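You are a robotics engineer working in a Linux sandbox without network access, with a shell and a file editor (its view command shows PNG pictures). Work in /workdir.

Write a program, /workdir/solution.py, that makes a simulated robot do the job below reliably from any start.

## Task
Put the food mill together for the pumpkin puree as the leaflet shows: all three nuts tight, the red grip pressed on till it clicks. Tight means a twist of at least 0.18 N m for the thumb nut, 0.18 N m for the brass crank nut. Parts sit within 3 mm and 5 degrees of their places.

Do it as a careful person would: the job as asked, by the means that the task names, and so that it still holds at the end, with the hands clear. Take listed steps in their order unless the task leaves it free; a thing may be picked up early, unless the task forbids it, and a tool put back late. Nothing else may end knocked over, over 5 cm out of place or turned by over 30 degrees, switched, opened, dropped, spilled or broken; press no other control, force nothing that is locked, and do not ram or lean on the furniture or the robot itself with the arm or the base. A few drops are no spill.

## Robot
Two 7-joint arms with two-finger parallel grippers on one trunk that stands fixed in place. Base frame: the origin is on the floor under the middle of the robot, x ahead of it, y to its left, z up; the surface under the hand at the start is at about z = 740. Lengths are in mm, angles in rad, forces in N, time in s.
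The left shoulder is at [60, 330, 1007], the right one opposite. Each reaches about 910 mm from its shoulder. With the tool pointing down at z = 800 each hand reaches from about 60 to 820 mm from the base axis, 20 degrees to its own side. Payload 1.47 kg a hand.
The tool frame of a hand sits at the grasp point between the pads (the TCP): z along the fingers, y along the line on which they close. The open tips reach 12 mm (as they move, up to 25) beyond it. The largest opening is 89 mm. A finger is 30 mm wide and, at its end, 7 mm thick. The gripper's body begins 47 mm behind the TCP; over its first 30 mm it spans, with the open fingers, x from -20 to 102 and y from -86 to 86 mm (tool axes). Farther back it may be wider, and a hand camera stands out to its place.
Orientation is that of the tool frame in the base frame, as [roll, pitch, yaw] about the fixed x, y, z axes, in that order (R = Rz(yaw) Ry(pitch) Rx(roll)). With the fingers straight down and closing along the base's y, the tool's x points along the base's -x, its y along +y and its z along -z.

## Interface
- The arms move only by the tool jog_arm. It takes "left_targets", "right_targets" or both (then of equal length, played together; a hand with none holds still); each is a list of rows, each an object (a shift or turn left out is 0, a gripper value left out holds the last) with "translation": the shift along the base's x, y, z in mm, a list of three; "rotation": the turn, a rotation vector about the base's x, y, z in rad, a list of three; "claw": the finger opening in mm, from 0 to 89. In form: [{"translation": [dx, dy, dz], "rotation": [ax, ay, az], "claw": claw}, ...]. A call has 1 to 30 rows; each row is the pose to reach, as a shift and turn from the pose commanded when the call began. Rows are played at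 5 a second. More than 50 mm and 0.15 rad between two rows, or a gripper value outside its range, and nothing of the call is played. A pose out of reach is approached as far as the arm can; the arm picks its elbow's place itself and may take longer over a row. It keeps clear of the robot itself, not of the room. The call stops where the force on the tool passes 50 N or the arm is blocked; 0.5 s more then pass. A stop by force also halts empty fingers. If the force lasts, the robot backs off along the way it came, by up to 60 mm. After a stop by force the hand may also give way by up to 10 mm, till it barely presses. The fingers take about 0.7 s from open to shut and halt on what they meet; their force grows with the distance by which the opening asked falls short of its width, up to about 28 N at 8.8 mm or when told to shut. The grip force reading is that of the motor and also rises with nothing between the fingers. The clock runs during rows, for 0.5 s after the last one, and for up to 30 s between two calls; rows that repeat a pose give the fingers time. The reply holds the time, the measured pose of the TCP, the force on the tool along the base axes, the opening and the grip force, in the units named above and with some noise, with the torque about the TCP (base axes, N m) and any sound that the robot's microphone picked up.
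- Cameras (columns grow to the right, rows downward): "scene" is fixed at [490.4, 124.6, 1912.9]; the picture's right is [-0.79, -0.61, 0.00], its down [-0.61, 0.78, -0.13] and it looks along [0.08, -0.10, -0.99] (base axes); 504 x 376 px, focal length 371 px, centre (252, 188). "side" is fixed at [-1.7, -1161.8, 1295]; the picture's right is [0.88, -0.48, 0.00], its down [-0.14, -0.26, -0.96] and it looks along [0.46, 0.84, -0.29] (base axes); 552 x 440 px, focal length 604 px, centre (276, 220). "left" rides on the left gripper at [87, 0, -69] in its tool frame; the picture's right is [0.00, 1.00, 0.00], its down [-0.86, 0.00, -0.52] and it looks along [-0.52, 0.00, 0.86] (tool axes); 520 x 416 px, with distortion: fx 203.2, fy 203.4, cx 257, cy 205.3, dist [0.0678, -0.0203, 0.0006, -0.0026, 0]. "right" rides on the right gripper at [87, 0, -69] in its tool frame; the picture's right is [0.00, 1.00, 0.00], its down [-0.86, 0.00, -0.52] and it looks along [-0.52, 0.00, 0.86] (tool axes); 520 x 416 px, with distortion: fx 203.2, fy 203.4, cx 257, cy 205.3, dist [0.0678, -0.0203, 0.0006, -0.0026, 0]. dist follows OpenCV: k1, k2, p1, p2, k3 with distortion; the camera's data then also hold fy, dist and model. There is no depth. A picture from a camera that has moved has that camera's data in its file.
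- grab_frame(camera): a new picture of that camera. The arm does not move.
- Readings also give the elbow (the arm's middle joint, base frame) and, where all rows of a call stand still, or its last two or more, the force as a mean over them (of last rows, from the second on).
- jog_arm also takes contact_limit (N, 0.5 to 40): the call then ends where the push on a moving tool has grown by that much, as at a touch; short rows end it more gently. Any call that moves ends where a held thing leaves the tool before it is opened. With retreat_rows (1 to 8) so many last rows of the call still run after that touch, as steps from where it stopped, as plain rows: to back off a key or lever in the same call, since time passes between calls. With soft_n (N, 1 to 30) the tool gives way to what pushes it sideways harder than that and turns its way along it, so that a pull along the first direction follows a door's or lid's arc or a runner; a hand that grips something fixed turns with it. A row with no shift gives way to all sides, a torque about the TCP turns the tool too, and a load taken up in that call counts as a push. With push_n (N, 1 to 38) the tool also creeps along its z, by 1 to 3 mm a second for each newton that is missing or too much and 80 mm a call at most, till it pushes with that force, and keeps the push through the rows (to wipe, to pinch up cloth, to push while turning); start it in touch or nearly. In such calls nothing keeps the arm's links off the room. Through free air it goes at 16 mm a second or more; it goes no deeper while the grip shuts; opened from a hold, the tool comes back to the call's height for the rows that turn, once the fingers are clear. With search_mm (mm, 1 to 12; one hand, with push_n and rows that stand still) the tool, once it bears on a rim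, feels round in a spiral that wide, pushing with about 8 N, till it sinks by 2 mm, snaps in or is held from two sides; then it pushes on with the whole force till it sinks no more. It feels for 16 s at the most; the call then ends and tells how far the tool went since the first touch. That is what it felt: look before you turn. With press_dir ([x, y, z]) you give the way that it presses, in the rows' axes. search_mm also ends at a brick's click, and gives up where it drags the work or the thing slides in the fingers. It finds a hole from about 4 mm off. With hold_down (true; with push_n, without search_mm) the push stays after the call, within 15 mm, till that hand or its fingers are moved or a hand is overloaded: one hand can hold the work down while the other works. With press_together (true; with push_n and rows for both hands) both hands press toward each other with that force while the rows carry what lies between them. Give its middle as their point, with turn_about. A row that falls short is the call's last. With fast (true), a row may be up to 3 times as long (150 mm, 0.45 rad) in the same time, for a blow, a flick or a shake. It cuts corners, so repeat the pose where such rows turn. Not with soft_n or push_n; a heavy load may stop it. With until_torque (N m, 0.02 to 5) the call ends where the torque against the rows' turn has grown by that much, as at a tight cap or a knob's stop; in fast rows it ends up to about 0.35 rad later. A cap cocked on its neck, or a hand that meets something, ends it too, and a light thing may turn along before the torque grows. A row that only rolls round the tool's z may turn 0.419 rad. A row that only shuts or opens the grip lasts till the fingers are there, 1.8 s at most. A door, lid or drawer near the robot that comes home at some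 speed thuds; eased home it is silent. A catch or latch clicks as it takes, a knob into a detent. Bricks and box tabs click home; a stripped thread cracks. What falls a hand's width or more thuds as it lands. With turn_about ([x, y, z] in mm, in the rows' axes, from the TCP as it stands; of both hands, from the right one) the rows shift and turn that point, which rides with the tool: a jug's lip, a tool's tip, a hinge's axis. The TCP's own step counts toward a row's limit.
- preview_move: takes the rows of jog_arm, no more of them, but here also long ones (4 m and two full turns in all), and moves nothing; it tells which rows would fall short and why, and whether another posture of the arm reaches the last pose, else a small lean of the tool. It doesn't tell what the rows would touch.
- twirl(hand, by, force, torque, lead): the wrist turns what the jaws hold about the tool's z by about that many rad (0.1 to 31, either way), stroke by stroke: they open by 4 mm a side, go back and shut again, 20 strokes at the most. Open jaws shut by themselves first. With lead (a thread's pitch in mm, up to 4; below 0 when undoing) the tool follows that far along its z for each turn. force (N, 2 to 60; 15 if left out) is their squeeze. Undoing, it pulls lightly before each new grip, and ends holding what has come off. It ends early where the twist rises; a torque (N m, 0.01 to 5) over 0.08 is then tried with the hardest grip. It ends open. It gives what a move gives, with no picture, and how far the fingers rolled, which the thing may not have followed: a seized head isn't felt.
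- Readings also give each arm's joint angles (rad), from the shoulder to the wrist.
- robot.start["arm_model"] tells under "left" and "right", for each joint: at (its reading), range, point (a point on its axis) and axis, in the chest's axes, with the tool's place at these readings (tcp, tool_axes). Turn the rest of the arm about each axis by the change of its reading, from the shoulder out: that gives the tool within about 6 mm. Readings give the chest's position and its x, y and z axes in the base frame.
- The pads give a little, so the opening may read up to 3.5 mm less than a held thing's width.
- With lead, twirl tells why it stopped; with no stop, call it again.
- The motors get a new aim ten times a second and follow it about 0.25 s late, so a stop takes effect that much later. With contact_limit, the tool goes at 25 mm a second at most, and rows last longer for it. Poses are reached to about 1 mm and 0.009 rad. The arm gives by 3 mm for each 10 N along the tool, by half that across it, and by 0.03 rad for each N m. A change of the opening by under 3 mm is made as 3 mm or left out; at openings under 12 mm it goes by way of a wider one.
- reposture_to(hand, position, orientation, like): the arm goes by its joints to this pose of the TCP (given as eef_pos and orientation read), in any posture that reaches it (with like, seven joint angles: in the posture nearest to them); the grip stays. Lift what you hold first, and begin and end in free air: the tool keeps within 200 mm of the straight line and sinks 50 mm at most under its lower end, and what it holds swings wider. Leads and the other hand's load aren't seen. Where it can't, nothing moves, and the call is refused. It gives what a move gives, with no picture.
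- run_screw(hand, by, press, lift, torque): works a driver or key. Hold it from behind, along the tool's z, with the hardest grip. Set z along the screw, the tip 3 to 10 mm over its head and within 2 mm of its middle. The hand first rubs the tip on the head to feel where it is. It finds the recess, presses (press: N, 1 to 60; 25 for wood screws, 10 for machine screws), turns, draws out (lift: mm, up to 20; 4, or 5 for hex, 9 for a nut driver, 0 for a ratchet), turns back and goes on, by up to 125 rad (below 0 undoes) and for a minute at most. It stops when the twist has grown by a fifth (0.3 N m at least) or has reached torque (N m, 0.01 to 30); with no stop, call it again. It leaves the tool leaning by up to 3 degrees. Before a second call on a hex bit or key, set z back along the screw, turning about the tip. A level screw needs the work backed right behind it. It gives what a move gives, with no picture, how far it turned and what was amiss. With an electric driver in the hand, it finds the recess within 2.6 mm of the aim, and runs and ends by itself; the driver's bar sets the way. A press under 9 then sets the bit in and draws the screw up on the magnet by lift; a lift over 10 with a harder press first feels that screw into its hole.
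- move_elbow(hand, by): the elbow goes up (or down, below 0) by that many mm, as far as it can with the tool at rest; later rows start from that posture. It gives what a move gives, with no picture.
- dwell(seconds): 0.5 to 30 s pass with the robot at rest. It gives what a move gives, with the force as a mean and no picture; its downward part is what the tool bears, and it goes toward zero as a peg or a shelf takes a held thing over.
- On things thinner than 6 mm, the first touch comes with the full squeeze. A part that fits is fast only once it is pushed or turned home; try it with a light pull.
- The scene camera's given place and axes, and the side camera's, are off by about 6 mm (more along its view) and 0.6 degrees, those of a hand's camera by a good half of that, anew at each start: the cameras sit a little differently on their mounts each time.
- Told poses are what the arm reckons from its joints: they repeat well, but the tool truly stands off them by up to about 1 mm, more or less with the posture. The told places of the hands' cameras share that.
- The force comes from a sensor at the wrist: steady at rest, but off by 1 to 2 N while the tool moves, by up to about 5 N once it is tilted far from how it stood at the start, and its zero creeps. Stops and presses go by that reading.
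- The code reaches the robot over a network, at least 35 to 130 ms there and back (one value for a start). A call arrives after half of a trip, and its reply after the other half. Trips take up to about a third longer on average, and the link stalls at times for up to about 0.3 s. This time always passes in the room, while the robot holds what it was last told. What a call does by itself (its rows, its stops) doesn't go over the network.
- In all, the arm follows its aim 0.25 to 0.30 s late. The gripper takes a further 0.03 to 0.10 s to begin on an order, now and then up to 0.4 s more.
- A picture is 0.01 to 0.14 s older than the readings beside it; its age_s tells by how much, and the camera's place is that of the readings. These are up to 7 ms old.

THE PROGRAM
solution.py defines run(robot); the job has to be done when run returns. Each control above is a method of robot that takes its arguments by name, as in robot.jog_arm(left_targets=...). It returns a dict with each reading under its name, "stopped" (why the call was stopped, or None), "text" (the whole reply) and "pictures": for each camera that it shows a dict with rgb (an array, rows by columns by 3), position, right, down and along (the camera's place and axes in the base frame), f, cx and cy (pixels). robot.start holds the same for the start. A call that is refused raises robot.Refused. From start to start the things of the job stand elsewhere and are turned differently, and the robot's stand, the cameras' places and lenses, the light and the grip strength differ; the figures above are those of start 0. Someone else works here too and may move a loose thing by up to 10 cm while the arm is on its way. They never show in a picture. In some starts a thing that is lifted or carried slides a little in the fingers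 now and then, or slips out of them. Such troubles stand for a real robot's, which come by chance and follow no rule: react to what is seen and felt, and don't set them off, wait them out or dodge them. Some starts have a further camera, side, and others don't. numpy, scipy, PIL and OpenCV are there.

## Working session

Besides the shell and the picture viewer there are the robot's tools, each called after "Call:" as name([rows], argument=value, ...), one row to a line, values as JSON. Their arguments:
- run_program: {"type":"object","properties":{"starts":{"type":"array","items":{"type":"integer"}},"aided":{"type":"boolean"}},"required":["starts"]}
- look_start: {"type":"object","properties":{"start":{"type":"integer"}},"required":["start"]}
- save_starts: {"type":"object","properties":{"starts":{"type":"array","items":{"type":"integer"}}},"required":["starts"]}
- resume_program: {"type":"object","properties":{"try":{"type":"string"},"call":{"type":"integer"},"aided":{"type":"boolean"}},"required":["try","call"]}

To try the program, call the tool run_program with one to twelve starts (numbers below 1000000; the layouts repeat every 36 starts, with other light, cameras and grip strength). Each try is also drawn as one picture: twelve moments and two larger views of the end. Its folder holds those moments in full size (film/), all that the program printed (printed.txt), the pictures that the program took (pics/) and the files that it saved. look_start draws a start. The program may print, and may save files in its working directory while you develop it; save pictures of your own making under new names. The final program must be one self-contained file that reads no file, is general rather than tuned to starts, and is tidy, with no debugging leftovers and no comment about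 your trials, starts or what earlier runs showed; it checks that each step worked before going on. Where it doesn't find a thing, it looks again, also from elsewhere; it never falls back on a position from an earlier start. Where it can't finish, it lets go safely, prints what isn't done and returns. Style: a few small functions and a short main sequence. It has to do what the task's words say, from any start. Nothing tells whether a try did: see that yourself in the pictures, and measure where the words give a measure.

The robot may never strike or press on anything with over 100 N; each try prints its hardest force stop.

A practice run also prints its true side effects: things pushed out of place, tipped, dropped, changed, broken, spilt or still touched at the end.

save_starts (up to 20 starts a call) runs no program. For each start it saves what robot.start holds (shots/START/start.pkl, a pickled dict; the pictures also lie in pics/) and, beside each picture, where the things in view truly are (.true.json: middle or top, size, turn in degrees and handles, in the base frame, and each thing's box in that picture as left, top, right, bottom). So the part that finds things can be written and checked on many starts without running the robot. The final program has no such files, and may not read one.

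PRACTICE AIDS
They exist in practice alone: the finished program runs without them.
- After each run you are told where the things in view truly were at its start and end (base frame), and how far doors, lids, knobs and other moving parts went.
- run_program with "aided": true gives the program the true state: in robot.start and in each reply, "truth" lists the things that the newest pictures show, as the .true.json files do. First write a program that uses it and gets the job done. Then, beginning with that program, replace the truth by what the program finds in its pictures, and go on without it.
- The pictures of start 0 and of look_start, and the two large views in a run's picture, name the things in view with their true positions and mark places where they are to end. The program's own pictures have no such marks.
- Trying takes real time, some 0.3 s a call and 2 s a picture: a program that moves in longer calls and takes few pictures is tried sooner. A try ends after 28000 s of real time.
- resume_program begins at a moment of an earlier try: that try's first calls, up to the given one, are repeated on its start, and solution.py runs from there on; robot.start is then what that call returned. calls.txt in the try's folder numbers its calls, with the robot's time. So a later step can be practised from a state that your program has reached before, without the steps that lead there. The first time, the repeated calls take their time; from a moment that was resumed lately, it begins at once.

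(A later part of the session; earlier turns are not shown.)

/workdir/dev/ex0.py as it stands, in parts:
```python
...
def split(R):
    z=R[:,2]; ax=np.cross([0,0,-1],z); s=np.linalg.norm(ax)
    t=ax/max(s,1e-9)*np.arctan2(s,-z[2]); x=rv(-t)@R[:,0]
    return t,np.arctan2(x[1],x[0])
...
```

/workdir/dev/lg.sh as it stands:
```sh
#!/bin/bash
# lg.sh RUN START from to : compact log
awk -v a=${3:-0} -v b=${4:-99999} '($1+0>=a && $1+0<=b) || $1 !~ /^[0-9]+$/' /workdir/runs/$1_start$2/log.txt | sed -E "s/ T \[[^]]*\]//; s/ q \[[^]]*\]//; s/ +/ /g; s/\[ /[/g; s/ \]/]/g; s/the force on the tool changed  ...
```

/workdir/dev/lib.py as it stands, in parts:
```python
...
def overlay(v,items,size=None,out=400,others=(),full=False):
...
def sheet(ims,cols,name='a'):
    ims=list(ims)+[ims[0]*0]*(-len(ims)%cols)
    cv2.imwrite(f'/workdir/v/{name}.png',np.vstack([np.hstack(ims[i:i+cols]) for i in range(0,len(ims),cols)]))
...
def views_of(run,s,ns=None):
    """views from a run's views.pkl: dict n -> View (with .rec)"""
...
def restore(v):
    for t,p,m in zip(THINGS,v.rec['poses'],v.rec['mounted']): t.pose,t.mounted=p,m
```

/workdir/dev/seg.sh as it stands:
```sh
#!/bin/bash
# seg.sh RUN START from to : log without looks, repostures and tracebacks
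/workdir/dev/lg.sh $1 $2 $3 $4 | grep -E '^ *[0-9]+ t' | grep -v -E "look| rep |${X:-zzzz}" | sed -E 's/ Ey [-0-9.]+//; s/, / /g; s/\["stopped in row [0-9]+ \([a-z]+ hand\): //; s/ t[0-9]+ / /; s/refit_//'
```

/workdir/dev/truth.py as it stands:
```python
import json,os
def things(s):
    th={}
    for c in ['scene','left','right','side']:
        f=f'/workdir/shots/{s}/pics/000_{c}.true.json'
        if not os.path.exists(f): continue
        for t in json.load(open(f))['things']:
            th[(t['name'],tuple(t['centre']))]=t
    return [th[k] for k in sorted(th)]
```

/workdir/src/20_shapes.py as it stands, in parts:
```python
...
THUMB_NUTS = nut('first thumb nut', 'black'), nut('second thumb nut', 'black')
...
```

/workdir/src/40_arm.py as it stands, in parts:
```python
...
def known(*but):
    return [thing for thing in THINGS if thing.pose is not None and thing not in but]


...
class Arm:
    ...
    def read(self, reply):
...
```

Call:
run_program(starts=[37,43,45,52,63,70,40,46], aided=true)

```text
start 37: the program ran to its end; ended at 1141 s after 711 calls; force stops 0; side effects: ml crank is still touched; picture: runs/024_start37/film.png
truly, at the start (base frame, mm): food mill bowl middle [677.0, -35.0, 806.0], turned -90.0 degrees; sieve disc middle [474.0, 80.0, 750.0], turned -88.0 degrees; mill paddle middle [625.0, -275.0, 802.0], turned -90.0 degrees; bearing sleeve middle [747.0, -172.0, 750.0], turned -2.0 degrees; cross bar middle [701.0, 353.0, 758.0], turned -12.0 degrees; mill crank middle [646.0, 314.0, 767.0], turned -12.0 degrees; thumb nut middle [725.0, -337.0, 755.0], turned 0.0 degrees; thumb nut middle [475.0, -218.0, 747.0], turned -103.0 degrees; brass crank nut middle [848.0, -342.0, 747.0], turned 160.0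 degrees; crank grip middle [469.0, 247.0, 753.0], turned 57.0 degrees
truly, at the end (base frame, mm): food mill bowl middle [676.0, -34.0, 806.0], turned -93.0 degrees; sieve disc middle [663.0, -59.0, 784.0], turned -111.0 degrees; mill paddle middle [679.0, -61.0, 830.0], turned -98.0 degrees; bearing sleeve middle [664.0, -59.0, 830.0], turned 43.0 degrees; cross bar middle [664.0, -59.0, 857.0], turned 87.0 degrees; mill crank middle [662.0, -92.0, 875.0], turned -94.0 degrees; thumb nut middle [658.0, -165.0, 867.0], turned -10.0 degrees; thumb nut middle [668.0, 47.0, 867.0], turned -90.0 degrees; brass crank nut middle [664.0, -59.0, 882.0], turned 72.0 degrees; crank grip middle [469.0, 247.0, 753.0], turned 57.0 degrees; mill parts board middle [664.0, -275.0, 750.0], turned -90.0 degrees; leaflet middle [920.0, 30.0, 873.0], turned -92.0 degrees; clear panel cover middle [655.0, -445.0, 768.0], turned 0.0 degrees; ribbed rest middle [695.0, 328.0, 747.0], turned -102.0 degrees
Trying again: the sieve disc slipped out of the fingers.
Trying again: the fingers missed the second thumb nut.
Trying again: the brass nut did not get tight.
Trying again: the brass nut did not get tight.
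CRASH ~~~~~~^^^^^^^^^^^^
  File "solution.py", line 1638, in g
    r = f(*a, **kw)
  File "solution.py", line 1445, in fasten_crank
    screw(helper.other, nut, arc, 12)
    ~~~~~^^^^^^^^^^^^^^^^^^^^^^^^^^^^
  File "solution.py", line 1644, in g
    raise RuntimeError('dev guard')
RuntimeError: dev guard

start 43: the program ran to its end; ended at 1644 s after 1052 calls; force stops 0; side effects: none; picture: runs/024_start43/film.png
truly, at the start (base frame, mm): food mill bowl middle [627.0, -88.0, 806.0], turned -91.0 degrees; sieve disc middle [437.0, 29.0, 750.0], turned -70.0 degrees; mill paddle middle [565.0, -340.0, 802.0], turned -101.0 degrees; bearing sleeve middle [419.0, -237.0, 763.0], turned 59.0 degrees; cross bar middle [553.0, 313.0, 758.0], turned 32.0 degrees; mill crank middle [661.0, 279.0, 764.0], turned -16.0 degrees; thumb nut middle [878.0, -391.0, 747.0], turned -26.0 degrees; thumb nut middle [445.0, -166.0, 747.0], turned -154.0 degrees; brass crank nut middle [765.0, -439.0, 747.0], turned 10.0 degrees; crank grip middle [615.0, 116.0, 753.0], turned 68.0 degrees
truly, at the end (base frame, mm): food mill bowl middle [624.0, -88.0, 806.0], turned -95.0 degrees; sieve disc middle [610.0, -110.0, 784.0], turned -89.0 degrees; mill paddle middle [625.0, -114.0, 830.0], turned -101.0 degrees; bearing sleeve middle [610.0, -111.0, 830.0], turned -21.0 degrees; cross bar middle [610.0, -112.0, 857.0], turned -94.0 degrees; mill crank middle [608.0, -145.0, 875.0], turned -95.0 degrees; thumb nut middle [602.0, -218.0, 867.0], turned -95.0 degrees; thumb nut middle [618.0, -7.0, 867.0], turned -135.0 degrees; brass crank nut middle [611.0, -112.0, 881.0], turned -163.0 degrees; crank grip middle [605.0, -178.0, 894.0], turned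 138.0 degrees; ribbed rest middle [565.0, 294.0, 747.0], turned -59.0 degrees; mill parts board middle [622.0, -323.0, 750.0], turned -92.0 degrees; leaflet middle [869.0, -132.0, 873.0], turned -89.0 degrees
Trying again: the brass nut did not get tight.
Trying again: the brass nut did not get tight.
Trying again: the crank is not in its place.
Trying again: the red grip was not found.
CRASH ^
  File "solution.py", line 1638, in g
    r = f(*a, **kw)
  File "solution.py", line 1352, in carry
    seat, views = SEATS[part], locate(arms, part)
                               ~~~~~~^^^^^^^^^^^^
  File "solution.py", line 1644, in g
    raise RuntimeError('dev guard')
RuntimeError: dev guard

start 45: the program ran to its end; ended at 1591 s after 1126 calls; force stops 0; side effects: none; picture: runs/024_start45/film.png
truly, at the start (base frame, mm): food mill bowl middle [677.0, 66.0, 806.0], turned -90.0 degrees; sieve disc middle [544.0, 259.0, 750.0], turned -92.0 degrees; mill paddle middle [873.0, -242.0, 794.0], turned 87.0 degrees; bearing sleeve middle [484.0, -27.0, 763.0], turned -166.0 degrees; cross bar middle [709.0, 444.0, 758.0], turned -14.0 degrees; mill crank middle [614.0, 406.0, 766.0], turned 179.0 degrees; thumb nut middle [492.0, -81.0, 747.0], turned -148.0 degrees; thumb nut middle [696.0, -176.0, 755.0], turned -73.0 degrees; brass crank nut middle [394.0, -127.0, 747.0], turned 57.0 degrees; crank grip middle [771.0, 279.0, 753.0], turned -129.0 degrees
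truly, at the end (base frame, mm): food mill bowl middle [678.0, 59.0, 806.0], turned -86.0 degrees; sieve disc middle [667.0, 34.0, 784.0], turned -103.0 degrees; mill paddle middle [678.0, 43.0, 830.0], turned -51.0 degrees; bearing sleeve middle [666.0, 34.0, 830.0], turned -102.0 degrees; cross bar middle [668.0, 33.0, 857.0], turned -86.0 degrees; mill crank middle [689.0, 9.0, 875.0], turned -49.0 degrees; thumb nut middle [661.0, 139.0, 867.0], turned -155.0 degrees; thumb nut middle [675.0, -73.0, 867.0], turned -155.0 degrees; brass crank nut middle [667.0, 34.0, 880.0], turned -10.0 degrees; crank grip middle [683.0, -39.0, 873.0], turned 132.0 degrees; mill parts board middle [665.0, -175.0, 750.0], turned -90.0 degrees; clear panel cover middle [655.0, -345.0, 768.0], turned 0.0 degrees
Trying again: the red grip is not seen on its seat.
Trying again: the red grip was not found.
Trying again: the red grip was not found.
Trying again: the red grip was not found.
CRASH ^
  File "solution.py", line 1638, in g
    r = f(*a, **kw)
  File "solution.py", line 1352, in carry
    seat, views = SEATS[part], locate(arms, part)
                               ~~~~~~^^^^^^^^^^^^
  File "solution.py", line 1644, in g
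    raise RuntimeError('dev guard')
RuntimeError: dev guard

start 52: the program ran to its end; ended at 633 s after 381 calls; force stops 0; side effects: ml bar is still touched; picture: runs/024_start52/film.png
truly, at the start (base frame, mm): food mill bowl middle [637.0, -91.0, 806.0], turned -87.0 degrees; sieve disc middle [456.0, 12.0, 750.0], turned -92.0 degrees; mill paddle middle [575.0, -356.0, 802.0], turned -163.0 degrees; bearing sleeve middle [424.0, -142.0, 763.0], turned 57.0 degrees; cross bar middle [599.0, 300.0, 758.0], turned -18.0 degrees; mill crank middle [689.0, 168.0, 752.0], turned -176.0 degrees; thumb nut middle [689.0, -351.0, 755.0], turned 169.0 degrees; thumb nut middle [463.0, -277.0, 750.0], turned 7.0 degrees; brass crank nut middle [879.0, -341.0, 747.0], turned -50.0 degrees; crank grip middle [602.0, 130.0, 753.0], turned 29.0 degrees; mill parts board middle [590.0, -337.0, 750.0], turned -97.0 degrees
truly, at the end (base frame, mm): food mill bowl middle [613.0, -87.0, 806.0], turned -85.0 degrees; sieve disc middle [606.0, -113.0, 784.0], turned -116.0 degrees; mill paddle middle [620.0, -112.0, 830.0], turned -85.0 degrees; bearing sleeve middle [605.0, -113.0, 830.0], turned 16.0 degrees; cross bar middle [603.0, -112.0, 868.0], turned -85.0 degrees; mill crank middle [689.0, 168.0, 752.0], turned -176.0 degrees; thumb nut middle [689.0, -351.0, 755.0], turned 169.0 degrees; thumb nut middle [463.0, -276.0, 749.0], turned 9.0 degrees; brass crank nut middle [879.0, -341.0, 747.0], turned -50.0 degrees; crank grip middle [601.0, 132.0, 753.0], turned 82.0 degrees; leaflet middle [878.0, -71.0, 873.0], turned -89.0 degrees; mill parts board middle [590.0, -337.0, 750.0], turned -97.0 degrees; ribbed rest middle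 [592.0, 278.0, 747.0], turned -108.0 degrees; clear panel cover middle [605.0, -495.0, 768.0], turned 0.0 degrees
Trying again: the paddle does not go onto its seat.
Trying again: the paddle does not go onto its seat.
Trying again: the paddle does not go onto its seat.
Trying again: the paddle does not go onto its seat.
CRASH ^^^^^
  File "solution.py", line 1638, in g
    r = f(*a, **kw)
  File "solution.py", line 1366, in carry
    (insert if direct else set_down)(arm, goal)
    ~~~~~~~~~~~~~~~~~~~~~~~~~~~~~~~~^^^^^^^^^^^
  File "solution.py", line 1644, in g
    raise RuntimeError('dev guard')
RuntimeError: dev guard

start 63: the program ran to its end; ended at 992 s after 618 calls; force stops 0; side effects: none; picture: runs/024_start63/film.png
truly, at the start (base frame, mm): food mill bowl middle [627.0, 15.0, 806.0], turned -90.0 degrees; sieve disc middle [529.0, 222.0, 750.0], turned -96.0 degrees; mill paddle middle [441.0, -245.0, 802.0], turned -155.0 degrees; bearing sleeve middle [421.0, -49.0, 763.0], turned -96.0 degrees; cross bar middle [546.0, 380.0, 758.0], turned -1.0 degrees; mill crank middle [577.0, 447.0, 752.0], turned 6.0 degrees; thumb nut middle [701.0, -257.0, 747.0], turned -118.0 degrees; thumb nut middle [781.0, -231.0, 747.0], turned 23.0 degrees; brass crank nut middle [588.0, -253.0, 755.0], turned 56.0 degrees; crank grip middle [715.0, 232.0, 753.0], turned -113.0 degrees; mill parts board middle [518.0, -223.0, 750.0], turned -92.0 degrees; clear panel cover middle [605.0, -395.0, 768.0], turned 0.0 degrees
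truly, at the end (base frame, mm): food mill bowl middle [626.0, 15.0, 806.0], turned -91.0 degrees; sieve disc middle [613.0, -9.0, 784.0], turned -112.0 degrees; mill paddle middle [628.0, -11.0, 830.0], turned -97.0 degrees; bearing sleeve middle [613.0, -9.0, 830.0], turned -133.0 degrees; cross bar middle [614.0, -10.0, 857.0], turned -91.0 degrees; mill crank middle [613.0, -42.0, 875.0], turned -91.0 degrees; thumb nut middle [612.0, -116.0, 867.0], turned 171.0 degrees; thumb nut middle [616.0, 96.0, 867.0], turned -48.0 degrees; brass crank nut middle [613.0, -10.0, 881.0], turned 73.0 degrees; crank grip middle [612.0, -76.0, 893.0], turned 145.0 degrees; mill parts board middle [518.0, -223.0, 750.0], turned -92.0 degrees; ribbed rest middle [547.0, 360.0, 747.0], turned -93.0 degrees; clear panel cover middle [605.0, -395.0, 768.0], turned 0.0 degrees

start 70: the program ran to its end; ended at 1103 s after 654 calls; force stops 0; side effects: none; picture: runs/024_start70/film.png
truly, at the start (base frame, mm): food mill bowl middle [677.0, -35.0, 806.0], turned -90.0 degrees; sieve disc middle [596.0, 167.0, 750.0], turned -87.0 degrees; mill paddle middle [423.0, -38.0, 794.0], turned 97.0 degrees; bearing sleeve middle [512.0, -316.0, 750.0], turned 82.0 degrees; cross bar middle [654.0, 323.0, 758.0], turned -1.0 degrees; mill crank middle [735.0, 371.0, 752.0], turned -5.0 degrees; thumb nut middle [620.0, -218.0, 755.0], turned 143.0 degrees; thumb nut middle [799.0, -258.0, 751.0], turned -88.0 degrees; brass crank nut middle [605.0, -359.0, 747.0], turned 72.0 degrees; crank grip middle [732.0, 167.0, 753.0], turned -105.0 degrees
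truly, at the end (base frame, mm): food mill bowl middle [677.0, -35.0, 806.0], turned -90.0 degrees; sieve disc middle [665.0, -59.0, 784.0], turned -101.0 degrees; mill paddle middle [680.0, -61.0, 830.0], turned -95.0 degrees; bearing sleeve middle [666.0, -60.0, 830.0], turned -106.0 degrees; cross bar middle [666.0, -62.0, 857.0], turned -89.0 degrees; mill crank middle [667.0, -94.0, 875.0], turned -89.0 degrees; thumb nut middle [666.0, -167.0, 867.0], turned 133.0 degrees; thumb nut middle [665.0, 45.0, 867.0], turned -94.0 degrees; brass crank nut middle [666.0, -62.0, 881.0], turned 56.0 degrees; crank grip middle [668.0, -128.0, 892.0], turned 146.0 degrees
Trying again: the first thumb nut is not where it was.

start 40: the program ran to its end; ended at 804 s after 532 calls; force stops 0; side effects: ml rest is still touched; picture: runs/024_start40/film.png
truly, at the start (base frame, mm): food mill bowl middle [627.0, 15.0, 806.0], turned -90.0 degrees; sieve disc middle [438.0, 127.0, 750.0], turned -101.0 degrees; mill paddle middle [500.0, -263.0, 802.0], turned -16.0 degrees; bearing sleeve middle [611.0, -269.0, 771.0], turned 161.0 degrees; cross bar middle [585.0, 376.0, 758.0], turned 14.0 degrees; mill crank middle [654.0, 295.0, 756.0], turned 124.0 degrees; thumb nut middle [599.0, -211.0, 755.0], turned 3.0 degrees; thumb nut middle [877.0, -241.0, 747.0], turned 149.0 degrees; brass crank nut middle [599.0, -156.0, 752.0], turned -172.0 degrees; crank grip middle [709.0, 199.0, 753.0], turned -26.0 degrees; mill parts board middle [615.0, -234.0, 750.0], turned -89.0 degrees; clear panel cover middle [605.0, -395.0, 768.0], turned 0.0 degrees
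truly, at the end (base frame, mm): food mill bowl middle [626.0, 14.0, 806.0], turned -97.0 degrees; sieve disc middle [612.0, -9.0, 784.0], turned -108.0 degrees; mill paddle middle [627.0, -11.0, 830.0], turned -95.0 degrees; bearing sleeve middle [613.0, -9.0, 830.0], turned 93.0 degrees; cross bar middle [612.0, -10.0, 857.0], turned -97.0 degrees; mill crank middle [655.0, 293.0, 756.0], turned 124.0 degrees; thumb nut middle [600.0, -115.0, 867.0], turned -38.0 degrees; thumb nut middle [624.0, 96.0, 867.0], turned 116.0 degrees; brass crank nut middle [599.0, -156.0, 752.0], turned -172.0 degrees; crank grip middle [709.0, 199.0, 753.0], turned -26.0 degrees; ribbed rest middle [592.0, 348.0, 747.0], turned -76.0 degrees; leaflet middle [867.0, 33.0, 873.0], turned -89.0 degrees; clear panel cover middle [605.0, -395.0, 768.0], turned 0.0 degrees; mill parts board middle [615.0, -234.0, 750.0], turned -89.0 degrees
Trying again: the fingers do not get round the crank.
Trying again: the fingers do not get round the crank.
Trying again: the fingers do not get round the crank.
Trying again: the fingers do not get round the crank.
CRASH ^^^^^^^^^^^^^^^^^^^
  File "solution.py", line 1638, in g
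    r = f(*a, **kw)
  File "solution.py", line 1365, in carry
    pick(arm, part, grasp, views, avoid)
    ~~~~^^^^^^^^^^^^^^^^^^^^^^^^^^^^^^^^
  File "solution.py", line 1644, in g
    raise RuntimeError('dev guard')
RuntimeError: dev guard

start 46: the program ran to its end; ended at 369 s after 212 calls; force stops 0; side effects: none; picture: runs/024_start46/film.png
truly, at the start (base frame, mm): food mill bowl middle [677.0, -35.0, 806.0], turned -90.0 degrees; sieve disc middle [641.0, 168.0, 750.0], turned -90.0 degrees; mill paddle middle [621.0, -267.0, 802.0], turned 87.0 degrees; bearing sleeve middle [489.0, 44.0, 763.0], turned 81.0 degrees; cross bar middle [678.0, 325.0, 758.0], turned -1.0 degrees; mill crank middle [631.0, 276.0, 767.0], turned -1.0 degrees; thumb nut middle [525.0, -62.0, 747.0], turned 124.0 degrees; thumb nut middle [550.0, -303.0, 755.0], turned 105.0 degrees; brass crank nut middle [786.0, -370.0, 752.0], turned 9.0 degrees; crank grip middle [647.0, 413.0, 753.0], turned -173.0 degrees
truly, at the end (base frame, mm): food mill bowl middle [677.0, -35.0, 806.0], turned -90.0 degrees; sieve disc middle [665.0, -60.0, 784.0], turned -120.0 degrees; mill paddle middle [680.0, -59.0, 830.0], turned -90.0 degrees; bearing sleeve middle [666.0, -59.0, 830.0], turned 80.0 degrees; cross bar middle [665.0, -60.0, 857.0], turned 90.0 degrees; mill crank middle [631.0, 276.0, 767.0], turned -1.0 degrees; thumb nut middle [604.0, -119.0, 747.0], turned 120.0 degrees; thumb nut middle [550.0, -303.0, 755.0], turned 105.0 degrees; brass crank nut middle [786.0, -370.0, 752.0], turned 9.0 degrees; crank grip middle [646.0, 415.0, 753.0], turned 133.0 degrees; ribbed rest middle [678.0, 300.0, 747.0], turned -91.0 degrees
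Trying again: the fingers missed the first thumb nut.
Trying again: the first thumb nut lies where no hand can take it.
Trying again: the first thumb nut lies where no hand can take it.
Trying again: the first thumb nut lies where no hand can take it.
CRASH fasten)
    ~~~~~~~~^^^^^^^^^^^^^^^^^^^^
  File "solution.py", line 1638, in g
    r = f(*a, **kw)
  File "solution.py", line 1524, in assemble
    carry(arms, part, avoid)
    ~~~~~^^^^^^^^^^^^^^^^^^^
  File "solution.py", line 1644, in g
    raise RuntimeError('dev guard')
RuntimeError: dev guard
```

```bash
cd /workdir; cat > dev/tq.sh <<'EOF'
#!/bin/bash
grep -E 'TQ|> screw|FAILED in screw' /workdir/runs/$1_start$2/log.txt | sed -E 's/ +/ /g; s/ t[0-9]+ w[0-9]+//; s/ gap / g/; s/ bowl .*paddle/ p/; s/ TQ//; s/ tq//; s/ nut / n/; s/ crank / c/; s/ z / z/' | awk -v b=${3:-0} '/screw/{printf "\n%s\n",$0; next} {printf "%s %s %s %s %s %s %s%s %s|",$2,$3,$4,$5,$6,"",$7,$8,$9}'; echo
EOF
chmod +x dev/tq.sh; for s in 37 63; do dev/tq.sh 024 $s; done
```

```text
 201 > screw right arc 37 pitch 0
36.71 0.02 g23.9 z872.9 n126  p-89 c-12|37.10 0.02 g23.9 z872.3 n103  p-89 c-12|37.51 0.03 g23.9 z872.3 n80  p-89 c-12|37.91 0.02 g23.9 z872.2 n57  p-89 c-12|38.30 0.11 g23.9 z872.1 n35  p-89 c-12|38.70 0.25 g23.9 z871.9 n16  p-89 c-12|39.09 0.56 g24.4 z871.9 n-3  p-89 c-12|
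 338 > screw left arc 37 pitch 0
36.72 0.02 g23.9 z872.2 n40  p-89 c-12|37.12 0.03 g23.9 z872.1 n17  p-89 c-12|37.52 0.03 g23.9 z871.9 n-6  p-89 c-12|37.92 0.03 g23.9 z871.8 n-28  p-89 c-12|38.32 0.05 g23.9 z871.8 n-51  p-89 c-12|38.71 0.13 g23.9 z872.7 n-70  p-89 c-12|39.10 0.46 g23.9 z872.5 n-90  p-91 c-12|
 435 > screw right arc 37 pitch 0
0.80 0.14 g23.9 z872.3 n-6  p-91 c-12|1.19 0.29 g26.0 z871.7 n-8  p-91 c-12|1.99 0.30 g26.0 z871.2 n-11  p-91 c-12|
 521 > screw left arc 19 pitch 24
0.79 0.04 g24.4 z890.8 n138  p-89 c-92|1.59 0.08 g23.9 z890.4 n92  p-91 c-92|2.39 0.09 g23.9 z890.0 n47  p-91 c-92|3.98 0.09 g23.9 z892.2 n-42  p-91 c-92|4.38 0.07 g23.9 z892.3 n-65  p-91 c-92|4.78 0.09 g23.9 z892.1 n-88  p-92 c-92|5.98 0.06 g23.9 z891.4 n-154  p-92 c-92|6.37 0.07 g23.9 z891.3 n-177  p-92 c-92|6.78 0.09 g23.9 z891.3 n160  p-92 c-92|7.18 0.08 g23.9 z891.1 n137  p-92 c-92|
 564 FAILED in screw the brass ndid not get tight

 586 > screw left arc 18 pitch 24
0.80 0.03 g25.6 z891.4 n72  p-92 c-93|1.60 0.07 g25.6 z891.5 n27  p-93 c-93|4.52 0.06 g23.9 z891.5 n-132  p-93 c-93|6.12 0.02 g23.9 z891.6 n132  p-99 c-93|6.78 0.06 g23.9 z891.5 n94  p-99 c-92|7.56 0.06 g23.9 z891.5 n43  p-99 c-93|8.37 0.08 g23.9 z891.3 n-3  p-99 c-93|9.03 0.09 g23.9 z891.3 n-41  p-100 c-92|9.82 0.10 g23.9 z890.8 n-92  p-100 c-93|10.23 0.07 g23.9 z891.0 n-116  p-100 c-93|10.63 0.10 g23.9 z890.7 n-138  p-100 c-93|11.02 0.10 g23.9 z890.6 n-161  p-100 c-93|11.30 0.11 g23.9 z890.8 n-177  p-100 c-93|11.69 0.06 g23.9 z891.7 n156  p-100 c-93|12.10 0.06 g23.9 z891.7 n133  p-100 c-93|12.49 0.08 g23.9 z891.6 n110  p-100 c-93|12.89 0.10 g23.9 z891.5 n87  p-100 c-93|13.29 0.11 g23.9 z891.3 n64  p-100 c-93|13.56 0.10 g23.9 z891.3 n49  p-100 c-93|
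 653 FAILED in screw the brass ndid not get tight

 676 > screw left arc 19 pitch 24
0.79 0.05 g23.9 z890.9 n5  p-100 c-94|1.60 0.08 g23.9 z890.8 n-41  p-100 c-94|2.39 0.10 g23.9 z890.5 n-86  p-101 c-94|3.98 0.06 g23.9 z891.6 n-176  p-100 c-94|4.37 0.08 g23.9 z891.1 n161  p-100 c-94|4.78 0.10 g23.9 z891.2 n138  p-100 c-94|
 710 FAILED in screw the brass ndid not get tight


 151 > screw right arc 37 pitch 0
36.71 0.04 g24.1 z872.6 n-47  p-91 c6|37.11 0.03 g24.1 z872.2 n-70  p-91 c6|37.51 0.04 g24.1 z872.1 n-93  p-91 c6|37.91 0.02 g24.1 z872.0 n-116  p-91 c6|38.29 0.05 g24.1 z872.1 n-138  p-91 c6|38.68 0.14 g24.5 z873.5 n-158  p-91 c6|39.08 0.37 g24.1 z873.4 n-179  p-91 c6|
 270 > screw left arc 37 pitch 0
36.70 0.02 g24.1 z872.4 n43  p-90 c6|37.11 0.01 g24.1 z872.2 n19  p-90 c6|37.51 0.03 g24.1 z872.3 n-3  p-90 c6|37.90 0.11 g24.1 z871.9 n-26  p-90 c6|38.29 0.33 g24.1 z871.9 n-47  p-90 c6|
 360 > screw right arc 37 pitch 0
0.79 0.11 g25.2 z872.7 n171  p-90 c6|1.19 0.33 g25.6 z871.9 n170  p-90 c6|
 443 > screw left arc 24 pitch 0
0.79 0.02 g25.6 z886.0 n52  p-91 c-91|6.11 0.03 g25.6 z885.0 n105  p-92 c-91|12.23 0.03 g25.6 z885.2 n116  p-94 c-91|18.35 0.02 g24.1 z885.6 n134  p-99 c-91|24.47 0.02 g24.1 z885.1 n134  p-98 c-92|30.60 0.01 g24.1 z885.7 n133  p-98 c-91|35.26 0.08 g24.1 z886.1 n-142  p-98 c-91|35.67 0.08 g24.1 z886.2 n-166  p-98 c-92|36.05 0.08 g24.1 z885.7 n172  p-98 c-92|36.46 0.09 g24.1 z885.6 n149  p-98 c-92|36.72 0.08 g24.1 z885.5 n134  p-98 c-92|37.12 0.07 g24.5 z886.0 n108  p-98 c-92|37.51 0.24 g24.5 z886.1 n85  p-99 c-92|37.92 0.31 g25.6 z885.1 n71  p-99 c-93|
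```

```bash
cd /workdir && grep -E '^ *(44[4-9]|4[5-8][0-9]) t' runs/024_start63/log.txt | grep -E ' \. |TQ' | sed -E 's/ q \[.*//; s/ +/ /g; s/ t[0-9]+ w[0-9]+//; s/, / /g' | cut -c1-130; echo; grep -E '^ *(52[2-9]|53[0-9]|54[0-5]) t' runs/024_start37/log.txt | grep -E ' \. ' | sed -E 's/ q \[.*//; s/ +/ /g; s/ t[0-9]+ w[0-9]+//; s/, / /g' | cut -c1-130
```

```text
 444 . l rep [615.3 -9.3 958.4] [179.9 -0.1 13.9] F [0.6 0.1 -0.4] T [-0.01 0.09 0.02] g 42.1
 445 . l 2 [614.5 -9.1 937.6] [-179.9 0.1 14.3] F [0.9 0.0 -0.3] T [0.01 0.13 0.01] g 42.1
 447 . l 12 {'contact_limit': 4} [615.4 -10.4 901.4] [-179.9 0.1 14.3] F [0.8 0.0 0.0] T [0.0 0.12 0.01] g 42.1
 448 . l 6 [615.1 -10.2 901.7] [179.9 0. 105.3] F [0.8 -0.1 -0.2] T [0.02 0.13 0.01] g 42.1
 449 . l 2 [614.7 -10.2 901.8] [180. 0. 105.2] F [-0.1 -0.3 0.2] T [-0.01 0.17 0.02] g 25.6
 450 . l 3 [614.6 -11.3 901.7] [179.9 -0.2 59.8] F [-2.7 0.6 7.7] T [0.04 0.29 0.03] g 25.6
 451 TQ 0.79 tq 0.02 gap 25.6 z 886.0 nut 52 bowl -91 [626.0 15.0] paddle -91 crank -91
 452 . l 3 [614.2 -10.9 901.1] [179.6 -0.3 14.3] F [-0.2 0.0 7.6] T [-0.02 0.12 0.03] g 25.6
 453 . l 3 [614.1 -11.4 901. ] [-179.4 -0.3 -31.9] F [-0.9 0.0 10.4] T [-0.09 0.21 0.04] g 25.6
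 454 . l 3 [613.6 -11.1 900.6] [-179.7 0.1 -69.7] F [-0.4 -0.1 10.1] T [0.03 0.16 0.05] g 25.6
 455 . l 4 [611.1 -9.8 896.3] [179.8 0.6 -69.6] F [0.7 -0.1 -0.3] T [0.01 0.11 0.02] g 37.1
 456 . l 10 [611.6 -9.8 901. ] [180. 0.2 105.7] F [0.7 -0.2 -0.2] T [0.03 0.1 0.01] g 37.1
 457 . l 2 [612.3 -9.1 901.7] [179.8 0.2 105.7] F [3.9 0.1 -0.2] T [0.0 0.05 0.02] g 25.6
 458 . l 3 [613.7 -9.7 901.6] [-180. -0.1 59.7] F [1.2 0.7 6.6] T [-0.02 0.21 0.03] g 25.6
 459 . l 3 [614.5 -10.4 901.2] [179.7 -0.1 14. ] F [1.1 0.0 8.6] T [-0.01 0.16 0.04] g 25.6
 460 . l 3 [614.7 -11. 900.8] [-179.7 -0.6 -31.5] F [-0.1 0.3 10.8] T [-0.01 0.11 0.05] g 25.6
 461 . l 3 [614. -11.3 900.7] [-179.5 -0.2 -69.7] F [0.0 -0.7 10.7] T [0.09 0.21 0.04] g 25.6
 462 TQ 6.11 tq 0.03 gap 25.6 z 885.0 nut 105 bowl -91 [626.0 15.0] paddle -92 crank -91
 463 . l 4 [613.2 -9.2 896.6] [-179.6 0.5 -69.7] F [1.0 0.1 -0.3] T [-0.02 0.15 0.01] g 37.4
 464 . l 10 [612.6 -8.7 901.3] [179.7 0.4 105.6] F [1.0 -0.2 -0.3] T [0.03 0.14 0.01] g 37.4
 465 . l 2 [612.7 -8.7 901.5] [179.7 0.4 105.5] F [1.4 -0.2 0.0] T [0.02 0.15 0.01] g 25.9
 466 . l 3 [614.6 -9.4 901.3] [179.9 -0.2 59.8] F [0.6 0.6 6.6] T [0.01 0.14 0.03] g 25.9
 467 . l 3 [615.1 -9.8 901.2] [179.7 -0.2 13.9] F [1.1 -0.4 8.5] T [-0.01 0.16 0.04] g 25.9
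 468 . l 3 [615. -11.5 900.7] [-179.5 -0.6 -31.4] F [1.4 -0.8 9.6] T [-0.08 0.19 0.04] g 25.9
 469 . l 3 [614.2 -11.8 900.8] [-179.6 -0.1 -69.7] F [-0.6 -1.0 10.9] T [0.01 0.14 0.04] g 25.9
 470 . l 4 [612.2 -9.5 896.2] [-179.6 0.7 -69.7] F [0.8 0.1 -0.2] T [-0.01 0.12 0.02] g 37.4
 471 . l 10 [613.2 -10.2 901.9] [179.6 0. 105.3] F [0.7 0.0 -0.4] T [-0.01 0.11 0.01] g 37.4
 472 . l 2 [612.8 -9.3 901.8] [179.7 -0.1 105.3] F [0.5 0.6 0.1] T [0.09 0.2 0.01] g 25.6
 473 . l 3 [613.9 -9.8 901.8] [179.6 0.2 59.9] F [0.4 1.3 6.5] T [0.1 0.26 0.03] g 25.6
 474 . l 3 [614.4 -9.7 901.6] [179.6 -0.6 14.1] F [1.6 -0.1 8.1] T [0.06 0.15 0.03] g 25.6
 475 . l 3 [614.7 -11. 901.2] [-179.5 -0.4 -31.6] F [0.5 -0.4 10.0] T [0.04 0.13 0.05] g 25.6
 476 . l 3 [614.3 -11.4 900.9] [-179.5 0.1 -69.8] F [-0.6 -0.9 10.9] T [0.05 0.12 0.04] g 25.6
 477 TQ 12.23 tq 0.03 gap 25.6 z 885.2 nut 116 bowl -91 [626.0 15.0] paddle -94 crank -91
 478 . l 4 [612.6 -9.1 896.6] [-179.6 0.8 -69.8] F [0.8 -0.2 -0.5] T [0.04 0.11 0.02] g 37.4
 479 . l 10 [612.5 -9. 901.1] [179.8 0.2 105.5] F [0.6 -0.2 -0.3] T [0.04 0.09 0.01] g 37.4
 480 . l 2 [612.4 -8.9 902. ] [179.8 0.1 105.5] F [1.0 0.2 -0.5] T [0.03 0.13 0.02] g 25.6
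 481 . l 3 [614.3 -9.3 901.7] [179.7 0.2 60.1] F [0.5 1.4 6.3] T [0.03 0.24 0.02] g 25.2
 482 . l 3 [614.8 -9.7 900.4] [179.7 -0.8 14. ] F [2.0 -1.2 6.9] T [0.02 0.14 0.04] g 24.1
 483 . l 3 [614. -11.1 900.3] [-179.6 -0.1 -31.7] F [1.3 -1.6 3.9] T [-0.2 0.09 0.04] g 24.1
 484 . l 3 [613.7 -11.6 900.2] [-179.8 0.4 -69.8] F [0.7 -3.2 0.5] T [-0.2 0.13 0.04] g 24.1
 485 . l 4 [614. -10.6 899. ] [-179.8 0.4 -69.8] F [0.7 -0.1 -0.3] T [0.01 0.1 0.02] g 36.0
 486 . l 10 [614. -10.2 902. ] [-179.8 0.4 105.7] F [0.9 -0.2 -0.1] T [0.03 0.13 0.01] g 36.0
 487 . l 2 [613.8 -10.3 902.2] [-179.8 0.4 105.6] F [0.6 -0.3 0.0] T [0.0 0.12 0.03] g 24.8
 488 . l 3 [613.9 -11. 902. ] [180. 0.2 59.7] F [-2.2 0.8 7.7] T [0.05 0.34 0.03] g 24.1
 489 . l 3 [613.5 -10.7 901.8] [179.6 -0.4 13.9] F [-1.7 1.5 9.4] T [0.13 0.3 0.04] g 24.1

 522 . l rep [659.2 -56.5 960.8] [-179.8 -24.1 -41. ] F [-0.2 0.0 -0.4] T [-0.02 -0.11 -0.01] g 42.0
 523 . l 2 [658.3 -56.5 940.2] [-180. -23.7 -40.4] F [-0.4 0.1 -0.2] T [-0.02 -0.11 -0.02] g 42.0
 525 . l 11 {'contact_limit': 4} [659.8 -54.3 906.8] [179.6 -24.2 -40.6] F [-0.6 0.2 -0.3] T [-0.04 -0.14 -0.01] g 42.0
 526 . l 11 [659.2 -62.1 905.6] [-179.7 -24.2 27.6] F [-0.2 0.2 -0.5] T [0.01 -0.11 -0.05] g 42.0
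 527 . l 2 [658.8 -61.9 905.3] [-179.7 -24.2 27.5] F [-1.4 0.5 -0.4] T [0.04 -0.09 -0.04] g 24.4
 528 . l 7 [658.2 -57.4 905.1] [179.7 -24.2 -17.5] F [-3.6 1.0 5.7] T [0.04 -0.02 -0.01] g 24.4
 530 . l 7 [660.4 -53.8 904.7] [-179.6 -24.3 -63.8] F [-1.5 -0.6 7.7] T [-0.22 0.01 0.02] g 23.9
 532 . l 7 [665.5 -53.3 904.4] [-179.6 -23.7 -109.2] F [-1.6 0.9 10.6] T [-0.14 0.05 0.03] g 23.9
 534 . l 4 [663.3 -52.8 899.6] [ 179.9 -23.2 -109.5] F [-0.6 0.0 -0.5] T [-0.07 -0.08 0.02] g 36.3
 535 . l 20 [655.2 -61.4 906.5] [179.8 -24.3 27.8] F [-0.6 0.2 -0.3] T [0.01 -0.14 -0.05] g 36.3
 536 . l 2 [655.2 -62.2 907. ] [179.7 -24.2 28.2] F [-0.4 -2.0 1.6] T [-0.02 -0.06 -0.06] g 23.9
 537 . l 7 [655.6 -56.7 906.8] [-179.7 -24.3 -18. ] F [-3.0 0.8 6.2] T [0.0 -0.05 -0.01] g 23.9
 538 . l 7 [659.6 -51.7 906.5] [-179.6 -24.2 -63.4] F [-1.6 2.1 9.9] T [-0.03 -0.12 0.04] g 23.9
 540 . l 4 [662.6 -50.5 906.6] [-179.8 -24. -86.5] F [0.0 1.7 10.5] T [-0.08 -0.07 0.02] g 23.9
 542 . l 4 [665.3 -51. 906.5] [-179.7 -23.7 -109.5] F [0.8 0.6 11.6] T [-0.08 -0.08 0.05] g 23.9
 544 . l 4 [663.1 -52.4 902.7] [ 179.1 -23.6 -109.6] F [-0.4 0.0 -0.2] T [-0.08 -0.05 0.01] g 35.3
 545 . l 20 [655.3 -61.4 906. ] [180. -23.9 27.8] F [-0.3 0.0 -0.5] T [0.04 -0.11 -0.05] g 35.3
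```

```bash
cd /workdir && cat > dev/ev.sh <<'EOF'
#!/bin/bash
# ev.sh RUN START from to : events only
W=${W:-150} X="refit_mill|load match|TQ|> pick|= insert|> locate|FAILED in carry${X:+|$X}" /workdir/dev/seg.sh $1 $2 $3 $4 | grep -E '^ *[0-9]+ (=|>|FAILED|REF)'
EOF
chmod +x dev/ev.sh; dev/ev.sh 024 43 780 1052 | tail -62
```

```text
 797 = part True m0.58/59 brass nut [611.1 -113.6 880.1] y-95.8 t0.2 ERR [0.1 0.4 0.1] (y-164 t2)
 797 = screw None brass nut
 801 = assemble DONE brass nut
 801 > assemble red grip
 808 = find 0.52 red grip [613.8 117.6 750.9] y-23.3 t81.8 ERR [-1.2 1.6 -2.1] (y68 t83)
 808 = stand_upright red grip [613.8 117.6 750.9] y-23.3 t81.8 ERR [-1.2 1.6 -2.1] (y68 t83)
 808 = plan_carry 2.62 left lean 2>80 yaw -113>-35 goal [603.3 -177.5 875.]
 813 = pick m0.62 gap 27.6 red grip [613.7 117.3 753.5] y-23.3 t81.5 ERR [-1.3 1.3 0.5] (y68 t83)
 813 > insert 
 819 = load from [-36. 0.7 22.2] moved [0.1 -0.1 -4.] [-0.1 -1.3 -0.4] red grip [600.1 -174.7 935.4] y54.4 t1.3 ERR [-3.9 0.3 0.4] (y142 t
 819 = part True m0.46/53 crank [606.1 -144.4 875.9] y-98.2 t0.3 ERR [-0.9 0.6 0.9] (y-96 t1)
 821 = load from [-35.9 0.5 18.2] moved [0. 0. -0.3] [0. -0.1 0.1] red grip [601.2 -177.1 915.6] y52.0 t0.4 ERR [-3.8 0.9 0.6] (y139 t1)
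 821 = part True m0.53/34 crank [605.7 -144.2 875.9] y-98.0 t0.2 ERR [-1.3 0.8 0.9] (y-96 t1)
 823 = lower True above -2.5
 826 = part True m0.54/63 red grip [600.8 -176.9 896.2] y-98.0 t0.7 ERR [-4.2 1.1 2.2] (y138 t1)
 826 = sits True red grip
 826 > fasten_grip 
 831 = part False m0.34/97 crank [605.8 -144.4 875.9] y-98.2 t0.2 ERR [-2.2 0.6 0.9] (y-95 t1)
 831 FAILED in fasten_grip the crank is not in its place
 840 = part False m0.24/89 red grip [602.2 -177.1 896.] y-97.4 t0.0 ERR [-2.8 0.9 2.] (y138 t1)
 840 = sits False red grip
 845 = find 0.00 red grip [634. -263.4 760.9] y2.3 t12.4 ERR [29. -85.4 -133.1] (y138 t1)
 867 = find 0.02 red grip [668.4 -285.3 760.3] y-3.3 t4.3 ERR [63.4 -107.3 -133.7] (y138 t1)
 889 = find 0.01 red grip [669. -270.6 755.4] y3.3 t4.6 ERR [64. -92.6 -138.6] (y138 t1)
 911 = find 0.03 red grip [651.1 -282.1 758.] y5.4 t86.1 ERR [46.1 -104.1 -136.] (y138 t1)
 933 = find 0.02 red grip [663. -282.7 765.7] y-0.1 t88.9 ERR [58. -104.7 -128.3] (y138 t1)
 933 FAILED in locate the red grip was not found
 942 = part False m0.20/89 red grip [602.2 -177.2 896.] y-97.3 t0.0 ERR [-2.8 0.8 2.] (y138 t1)
 942 = sits False red grip
 964 = find 0.01 red grip [650. -297.1 761.5] y7.6 t86.2 ERR [45. -119.1 -132.5] (y138 t1)
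 986 = find 0.01 red grip [670.6 -286.8 760.4] y9.3 t4.8 ERR [65.6 -108.8 -133.6] (y138 t1)
1008 = find 0.01 red grip [667.1 -271.6 754.4] y4.9 t8.4 ERR [62.1 -93.6 -139.6] (y138 t1)
1030 = find 0.02 red grip [649.6 -271.8 768.1] y1.2 t11.9 ERR [44.6 -93.8 -125.9] (y138 t1)
1052 = find 0.02 red grip [663.3 -286.5 768.3] y-5.8 t11.3 ERR [58.3 -108.5 -125.7] (y138 t1)
1052 FAILED in locate the red grip was not found
```

```bash
cd /workdir && export OMP_NUM_THREADS=1 && cat > dev/v1.py <<'EOF'
import sys; sys.argv=sys.argv[:]
exec(open('/workdir/dev/lib.py').read())
run,s=sys.argv[1:3]; ns=[int(x) for x in sys.argv[3].split(',')]; names=sys.argv[4].split(','); size=float(sys.argv[5]) if len(sys.argv)>5 else 200
V=views_of(run,s,ns); ims=[]
for n in ns:
    v=V[n]; restore(v); ts=[globals()[k] if k in globals() else THUMB_NUTS[int(k)] for k in names]
    ts=[t for t in ts if t.pose is not None]
    ims.append(overlay(v,[(t,t.pose) for t in ts],size=size,out=400,others=known()))
sheet(ims,min(len(ims),3))
EOF
grep -E 'look' runs/024_start43/log.txt | awk '$1>820 && $1<845{printf "%s ",$1}'; python3 dev/v1.py 024 43 826,831,837,840 GRIP,CRANK 150
```

```text
821 826 831 838 840 843 Traceback (most recent call last):
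  File "/workdir/dev/v1.py", line 6, in <module>
    v=V[n]; restore(v); ts=[globals()[k] if k in globals() else THUMB_NUTS[int(k)] for k in names]
      ~^^^
KeyError: 837
```

View /workdir/v/a.png

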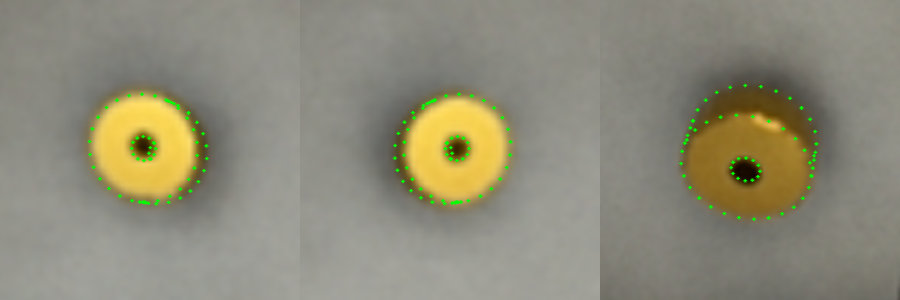

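```bash
cd /workdir && export OMP_NUM_THREADS=1 && python3 dev/v1.py 024 43 826,831,838,840 GRIP,CRANK 170
```

```text
(no output)
```

View /workdir/v/a.png

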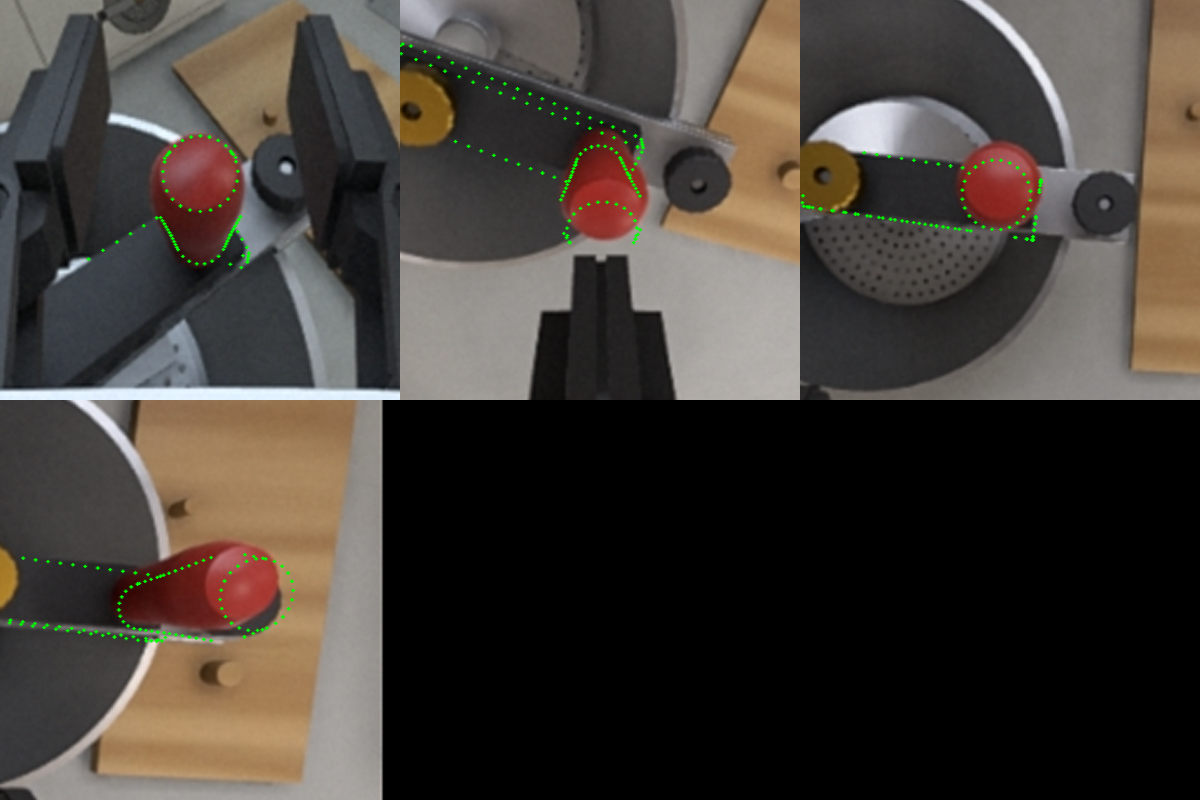

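```bash
cd /workdir && dev/ev.sh 024 45 400 1126 | grep -v 'find 0.0' | tail -44; python3 dev/tr.py 2>&1 | tail -1; cat dev/tr.py
```

```text
 460 = load from [-1.7 -0.2 29.2] moved [1.3 1.2 0.2] [0.2 -0.1 0.1] brass nut [661.6 43.2 916.5] y-2.6 t0.2 ERR [1.6 0.2 -0.5] (y48 t1)
 460 = part True m0.64/143 paddle [676.1 39.7 829.1] y-93.4 t0.5 ERR [2.1 -0.3 -0.9] (y-94 t0)
 463 = gauge brass nut [662.8 37.5 900.6] y-3.1 t0.2 ERR [2.8 -5.5 -16.4] (y48 t1)
 464 = load from [-0.4 0.9 29.8] moved [0.1 0. 0.1] [0.1 0. 0.1] brass nut [662.9 37.5 900.6] y-3.1 t0.1 ERR [0.9 -0.5 -1.4] (y48 t1)
 464 = part True m0.70/131 paddle [676.3 39.6 829.] y-93.6 t0.6 ERR [2.3 -0.4 -1.] (y-94 t0)
 466 = lower True above -0.6
 469 = part True m0.66/59 brass nut [661.1 40. 886.1] y-93.6 t0.1 ERR [1.1 0. -0.9] (y48 t1)
 469 = sits True brass nut
 469 > fasten_crank 
 469 > set_crank 
 476 = part True m0.58/219 crank [658.9 8.2 872.9] y-92.7 t4.9 ERR [0.9 1.2 -1.1] (y-93 t2)
 476 = set_crank SET
 485 = part True m0.55/122 crank [677.4 10.7 872.3] y-61.2 t5.7 ERR [0.4 -0.3 -0.7] (y-62 t5)
 487 > screw left arc 25 pitch 0
 490 = part True m0.61/59 brass nut [662.6 41.2 885.6] y-93.1 t0.1 ERR [1.6 1.2 -0.4] (y77 t0)
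 607 = part True m0.59/59 brass nut [663. 40.2 879.3] y-93.1 t0.1 ERR [1. 1.2 -1.7] (y-23 t2)
 607 = screw None brass nut
 611 = assemble DONE brass nut
 611 > assemble red grip
 622 = find 0.57 red grip [770.1 279.4 751.9] y11.7 t80.1 ERR [-0.9 0.4 -1.1] (y-129 t83)
 622 = stand_upright red grip [770.1 279.4 751.9] y11.7 t80.1 ERR [-0.9 0.4 -1.1] (y-129 t83)
 622 = plan_carry 2.43 left lean 12>72 yaw 49>-31 goal [694.5 -17.9 875.]
 627 = pick m0.70 gap 27.6 red grip [770.2 279.7 753.2] y12.3 t82.9 ERR [-0.8 0.7 0.2] (y-129 t83)
 627 > insert 
 632 = load from [-35.6 0.9 27.] moved [-2. -0.9 -1.9] [-0.5 -0.7 -1.5] red grip [693.4 -15.3 934.3] y-61.2 t2.0 ERR [-1.6 2.7 -0.7] (y155 
 632 = part False m0.25/32 crank [678.1 12.1 872.3] y-61.2 t5.7 ERR [-9.9 3.1 -2.7] (y-51 t1)
 634 = load from [-37.7 -0. 25.1] moved [0.5 -0. -0.4] [0. 0.1 0.1] red grip [694.2 -18. 915.9] y-61.3 t0.3 ERR [-1.8 3. -0.1] (y155 t1)
 634 = part False m0.14/28 crank [678.1 12.1 872.3] y-61.2 t5.7 ERR [-9.9 3.1 -2.7] (y-51 t1)
 636 = lower True above -2.9
 639 = part False m0.11/61 red grip [694.5 -17.9 896.] y-61.2 t0.0 ERR [11.5 21.1 23.] (y132 t79)
 639 = sits False red grip
 648 = part False m0.12/128 red grip [708.6 -19.9 896.] y-53.6 t0.0 ERR [25.6 19.1 23.] (y132 t79)
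 648 = sits False red grip
 748 FAILED in locate the red grip was not found
 757 = part False m0.11/128 red grip [708.5 -20.2 896.] y-53.5 t0.0 ERR [25.5 18.8 23.] (y132 t79)
 757 = sits False red grip
 877 FAILED in locate the red grip was not found
 886 = part False m0.12/128 red grip [708.5 -20.3 896.] y-53.5 t0.0 ERR [25.5 18.7 23.] (y132 t79)
 886 = sits False red grip
 928 = find 0.12 red grip [234.1 9.7 765.] y15.8 t63.6 ERR [-448.9 48.7 -108.] (y132 t79)
 999 FAILED in locate the red grip was not found
1008 = part False m0.12/128 red grip [708.5 -20.1 896.] y-53.5 t0.0 ERR [25.5 18.9 23.] (y132 t79)
1008 = sits False red grip
1126 FAILED in locate the red grip was not found
ValueError: not enough values to unpack (expected 2, got 0)
import sys,pickle,numpy as np
run,start=sys.argv[1:3]; a=int(sys.argv[3]) if len(sys.argv)>3 else 0; b=int(sys.argv[4]) if len(sys.argv)>4 else 10**6
names=sys.argv[5].split(',') if len(sys.argv)>5 else ['food mill bowl','mill paddle','mill crank','brass crank nut']
f=open(f'/workdir/runs/{run}_start{start}/views.pkl','rb'); last=None
while 1:
    try: r=pickle.load(f)
    except EOFError: break
    if a<=r['n']<=b:
        s=' | '.join('%s %s y%d t%d'%(k.split()[-1] if k!='brass crank nut' else 'brass',','.join(str(int(c)) for c in t['centre']),t['yaw'],t['tilt']) for k in r['truth'] for t in r['truth'][k] if any(n in k for n in names))
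        s=' | '.join(sorted(s.split(' | ')))
        if s!=last: print(r['n'],s)
        last=s
```

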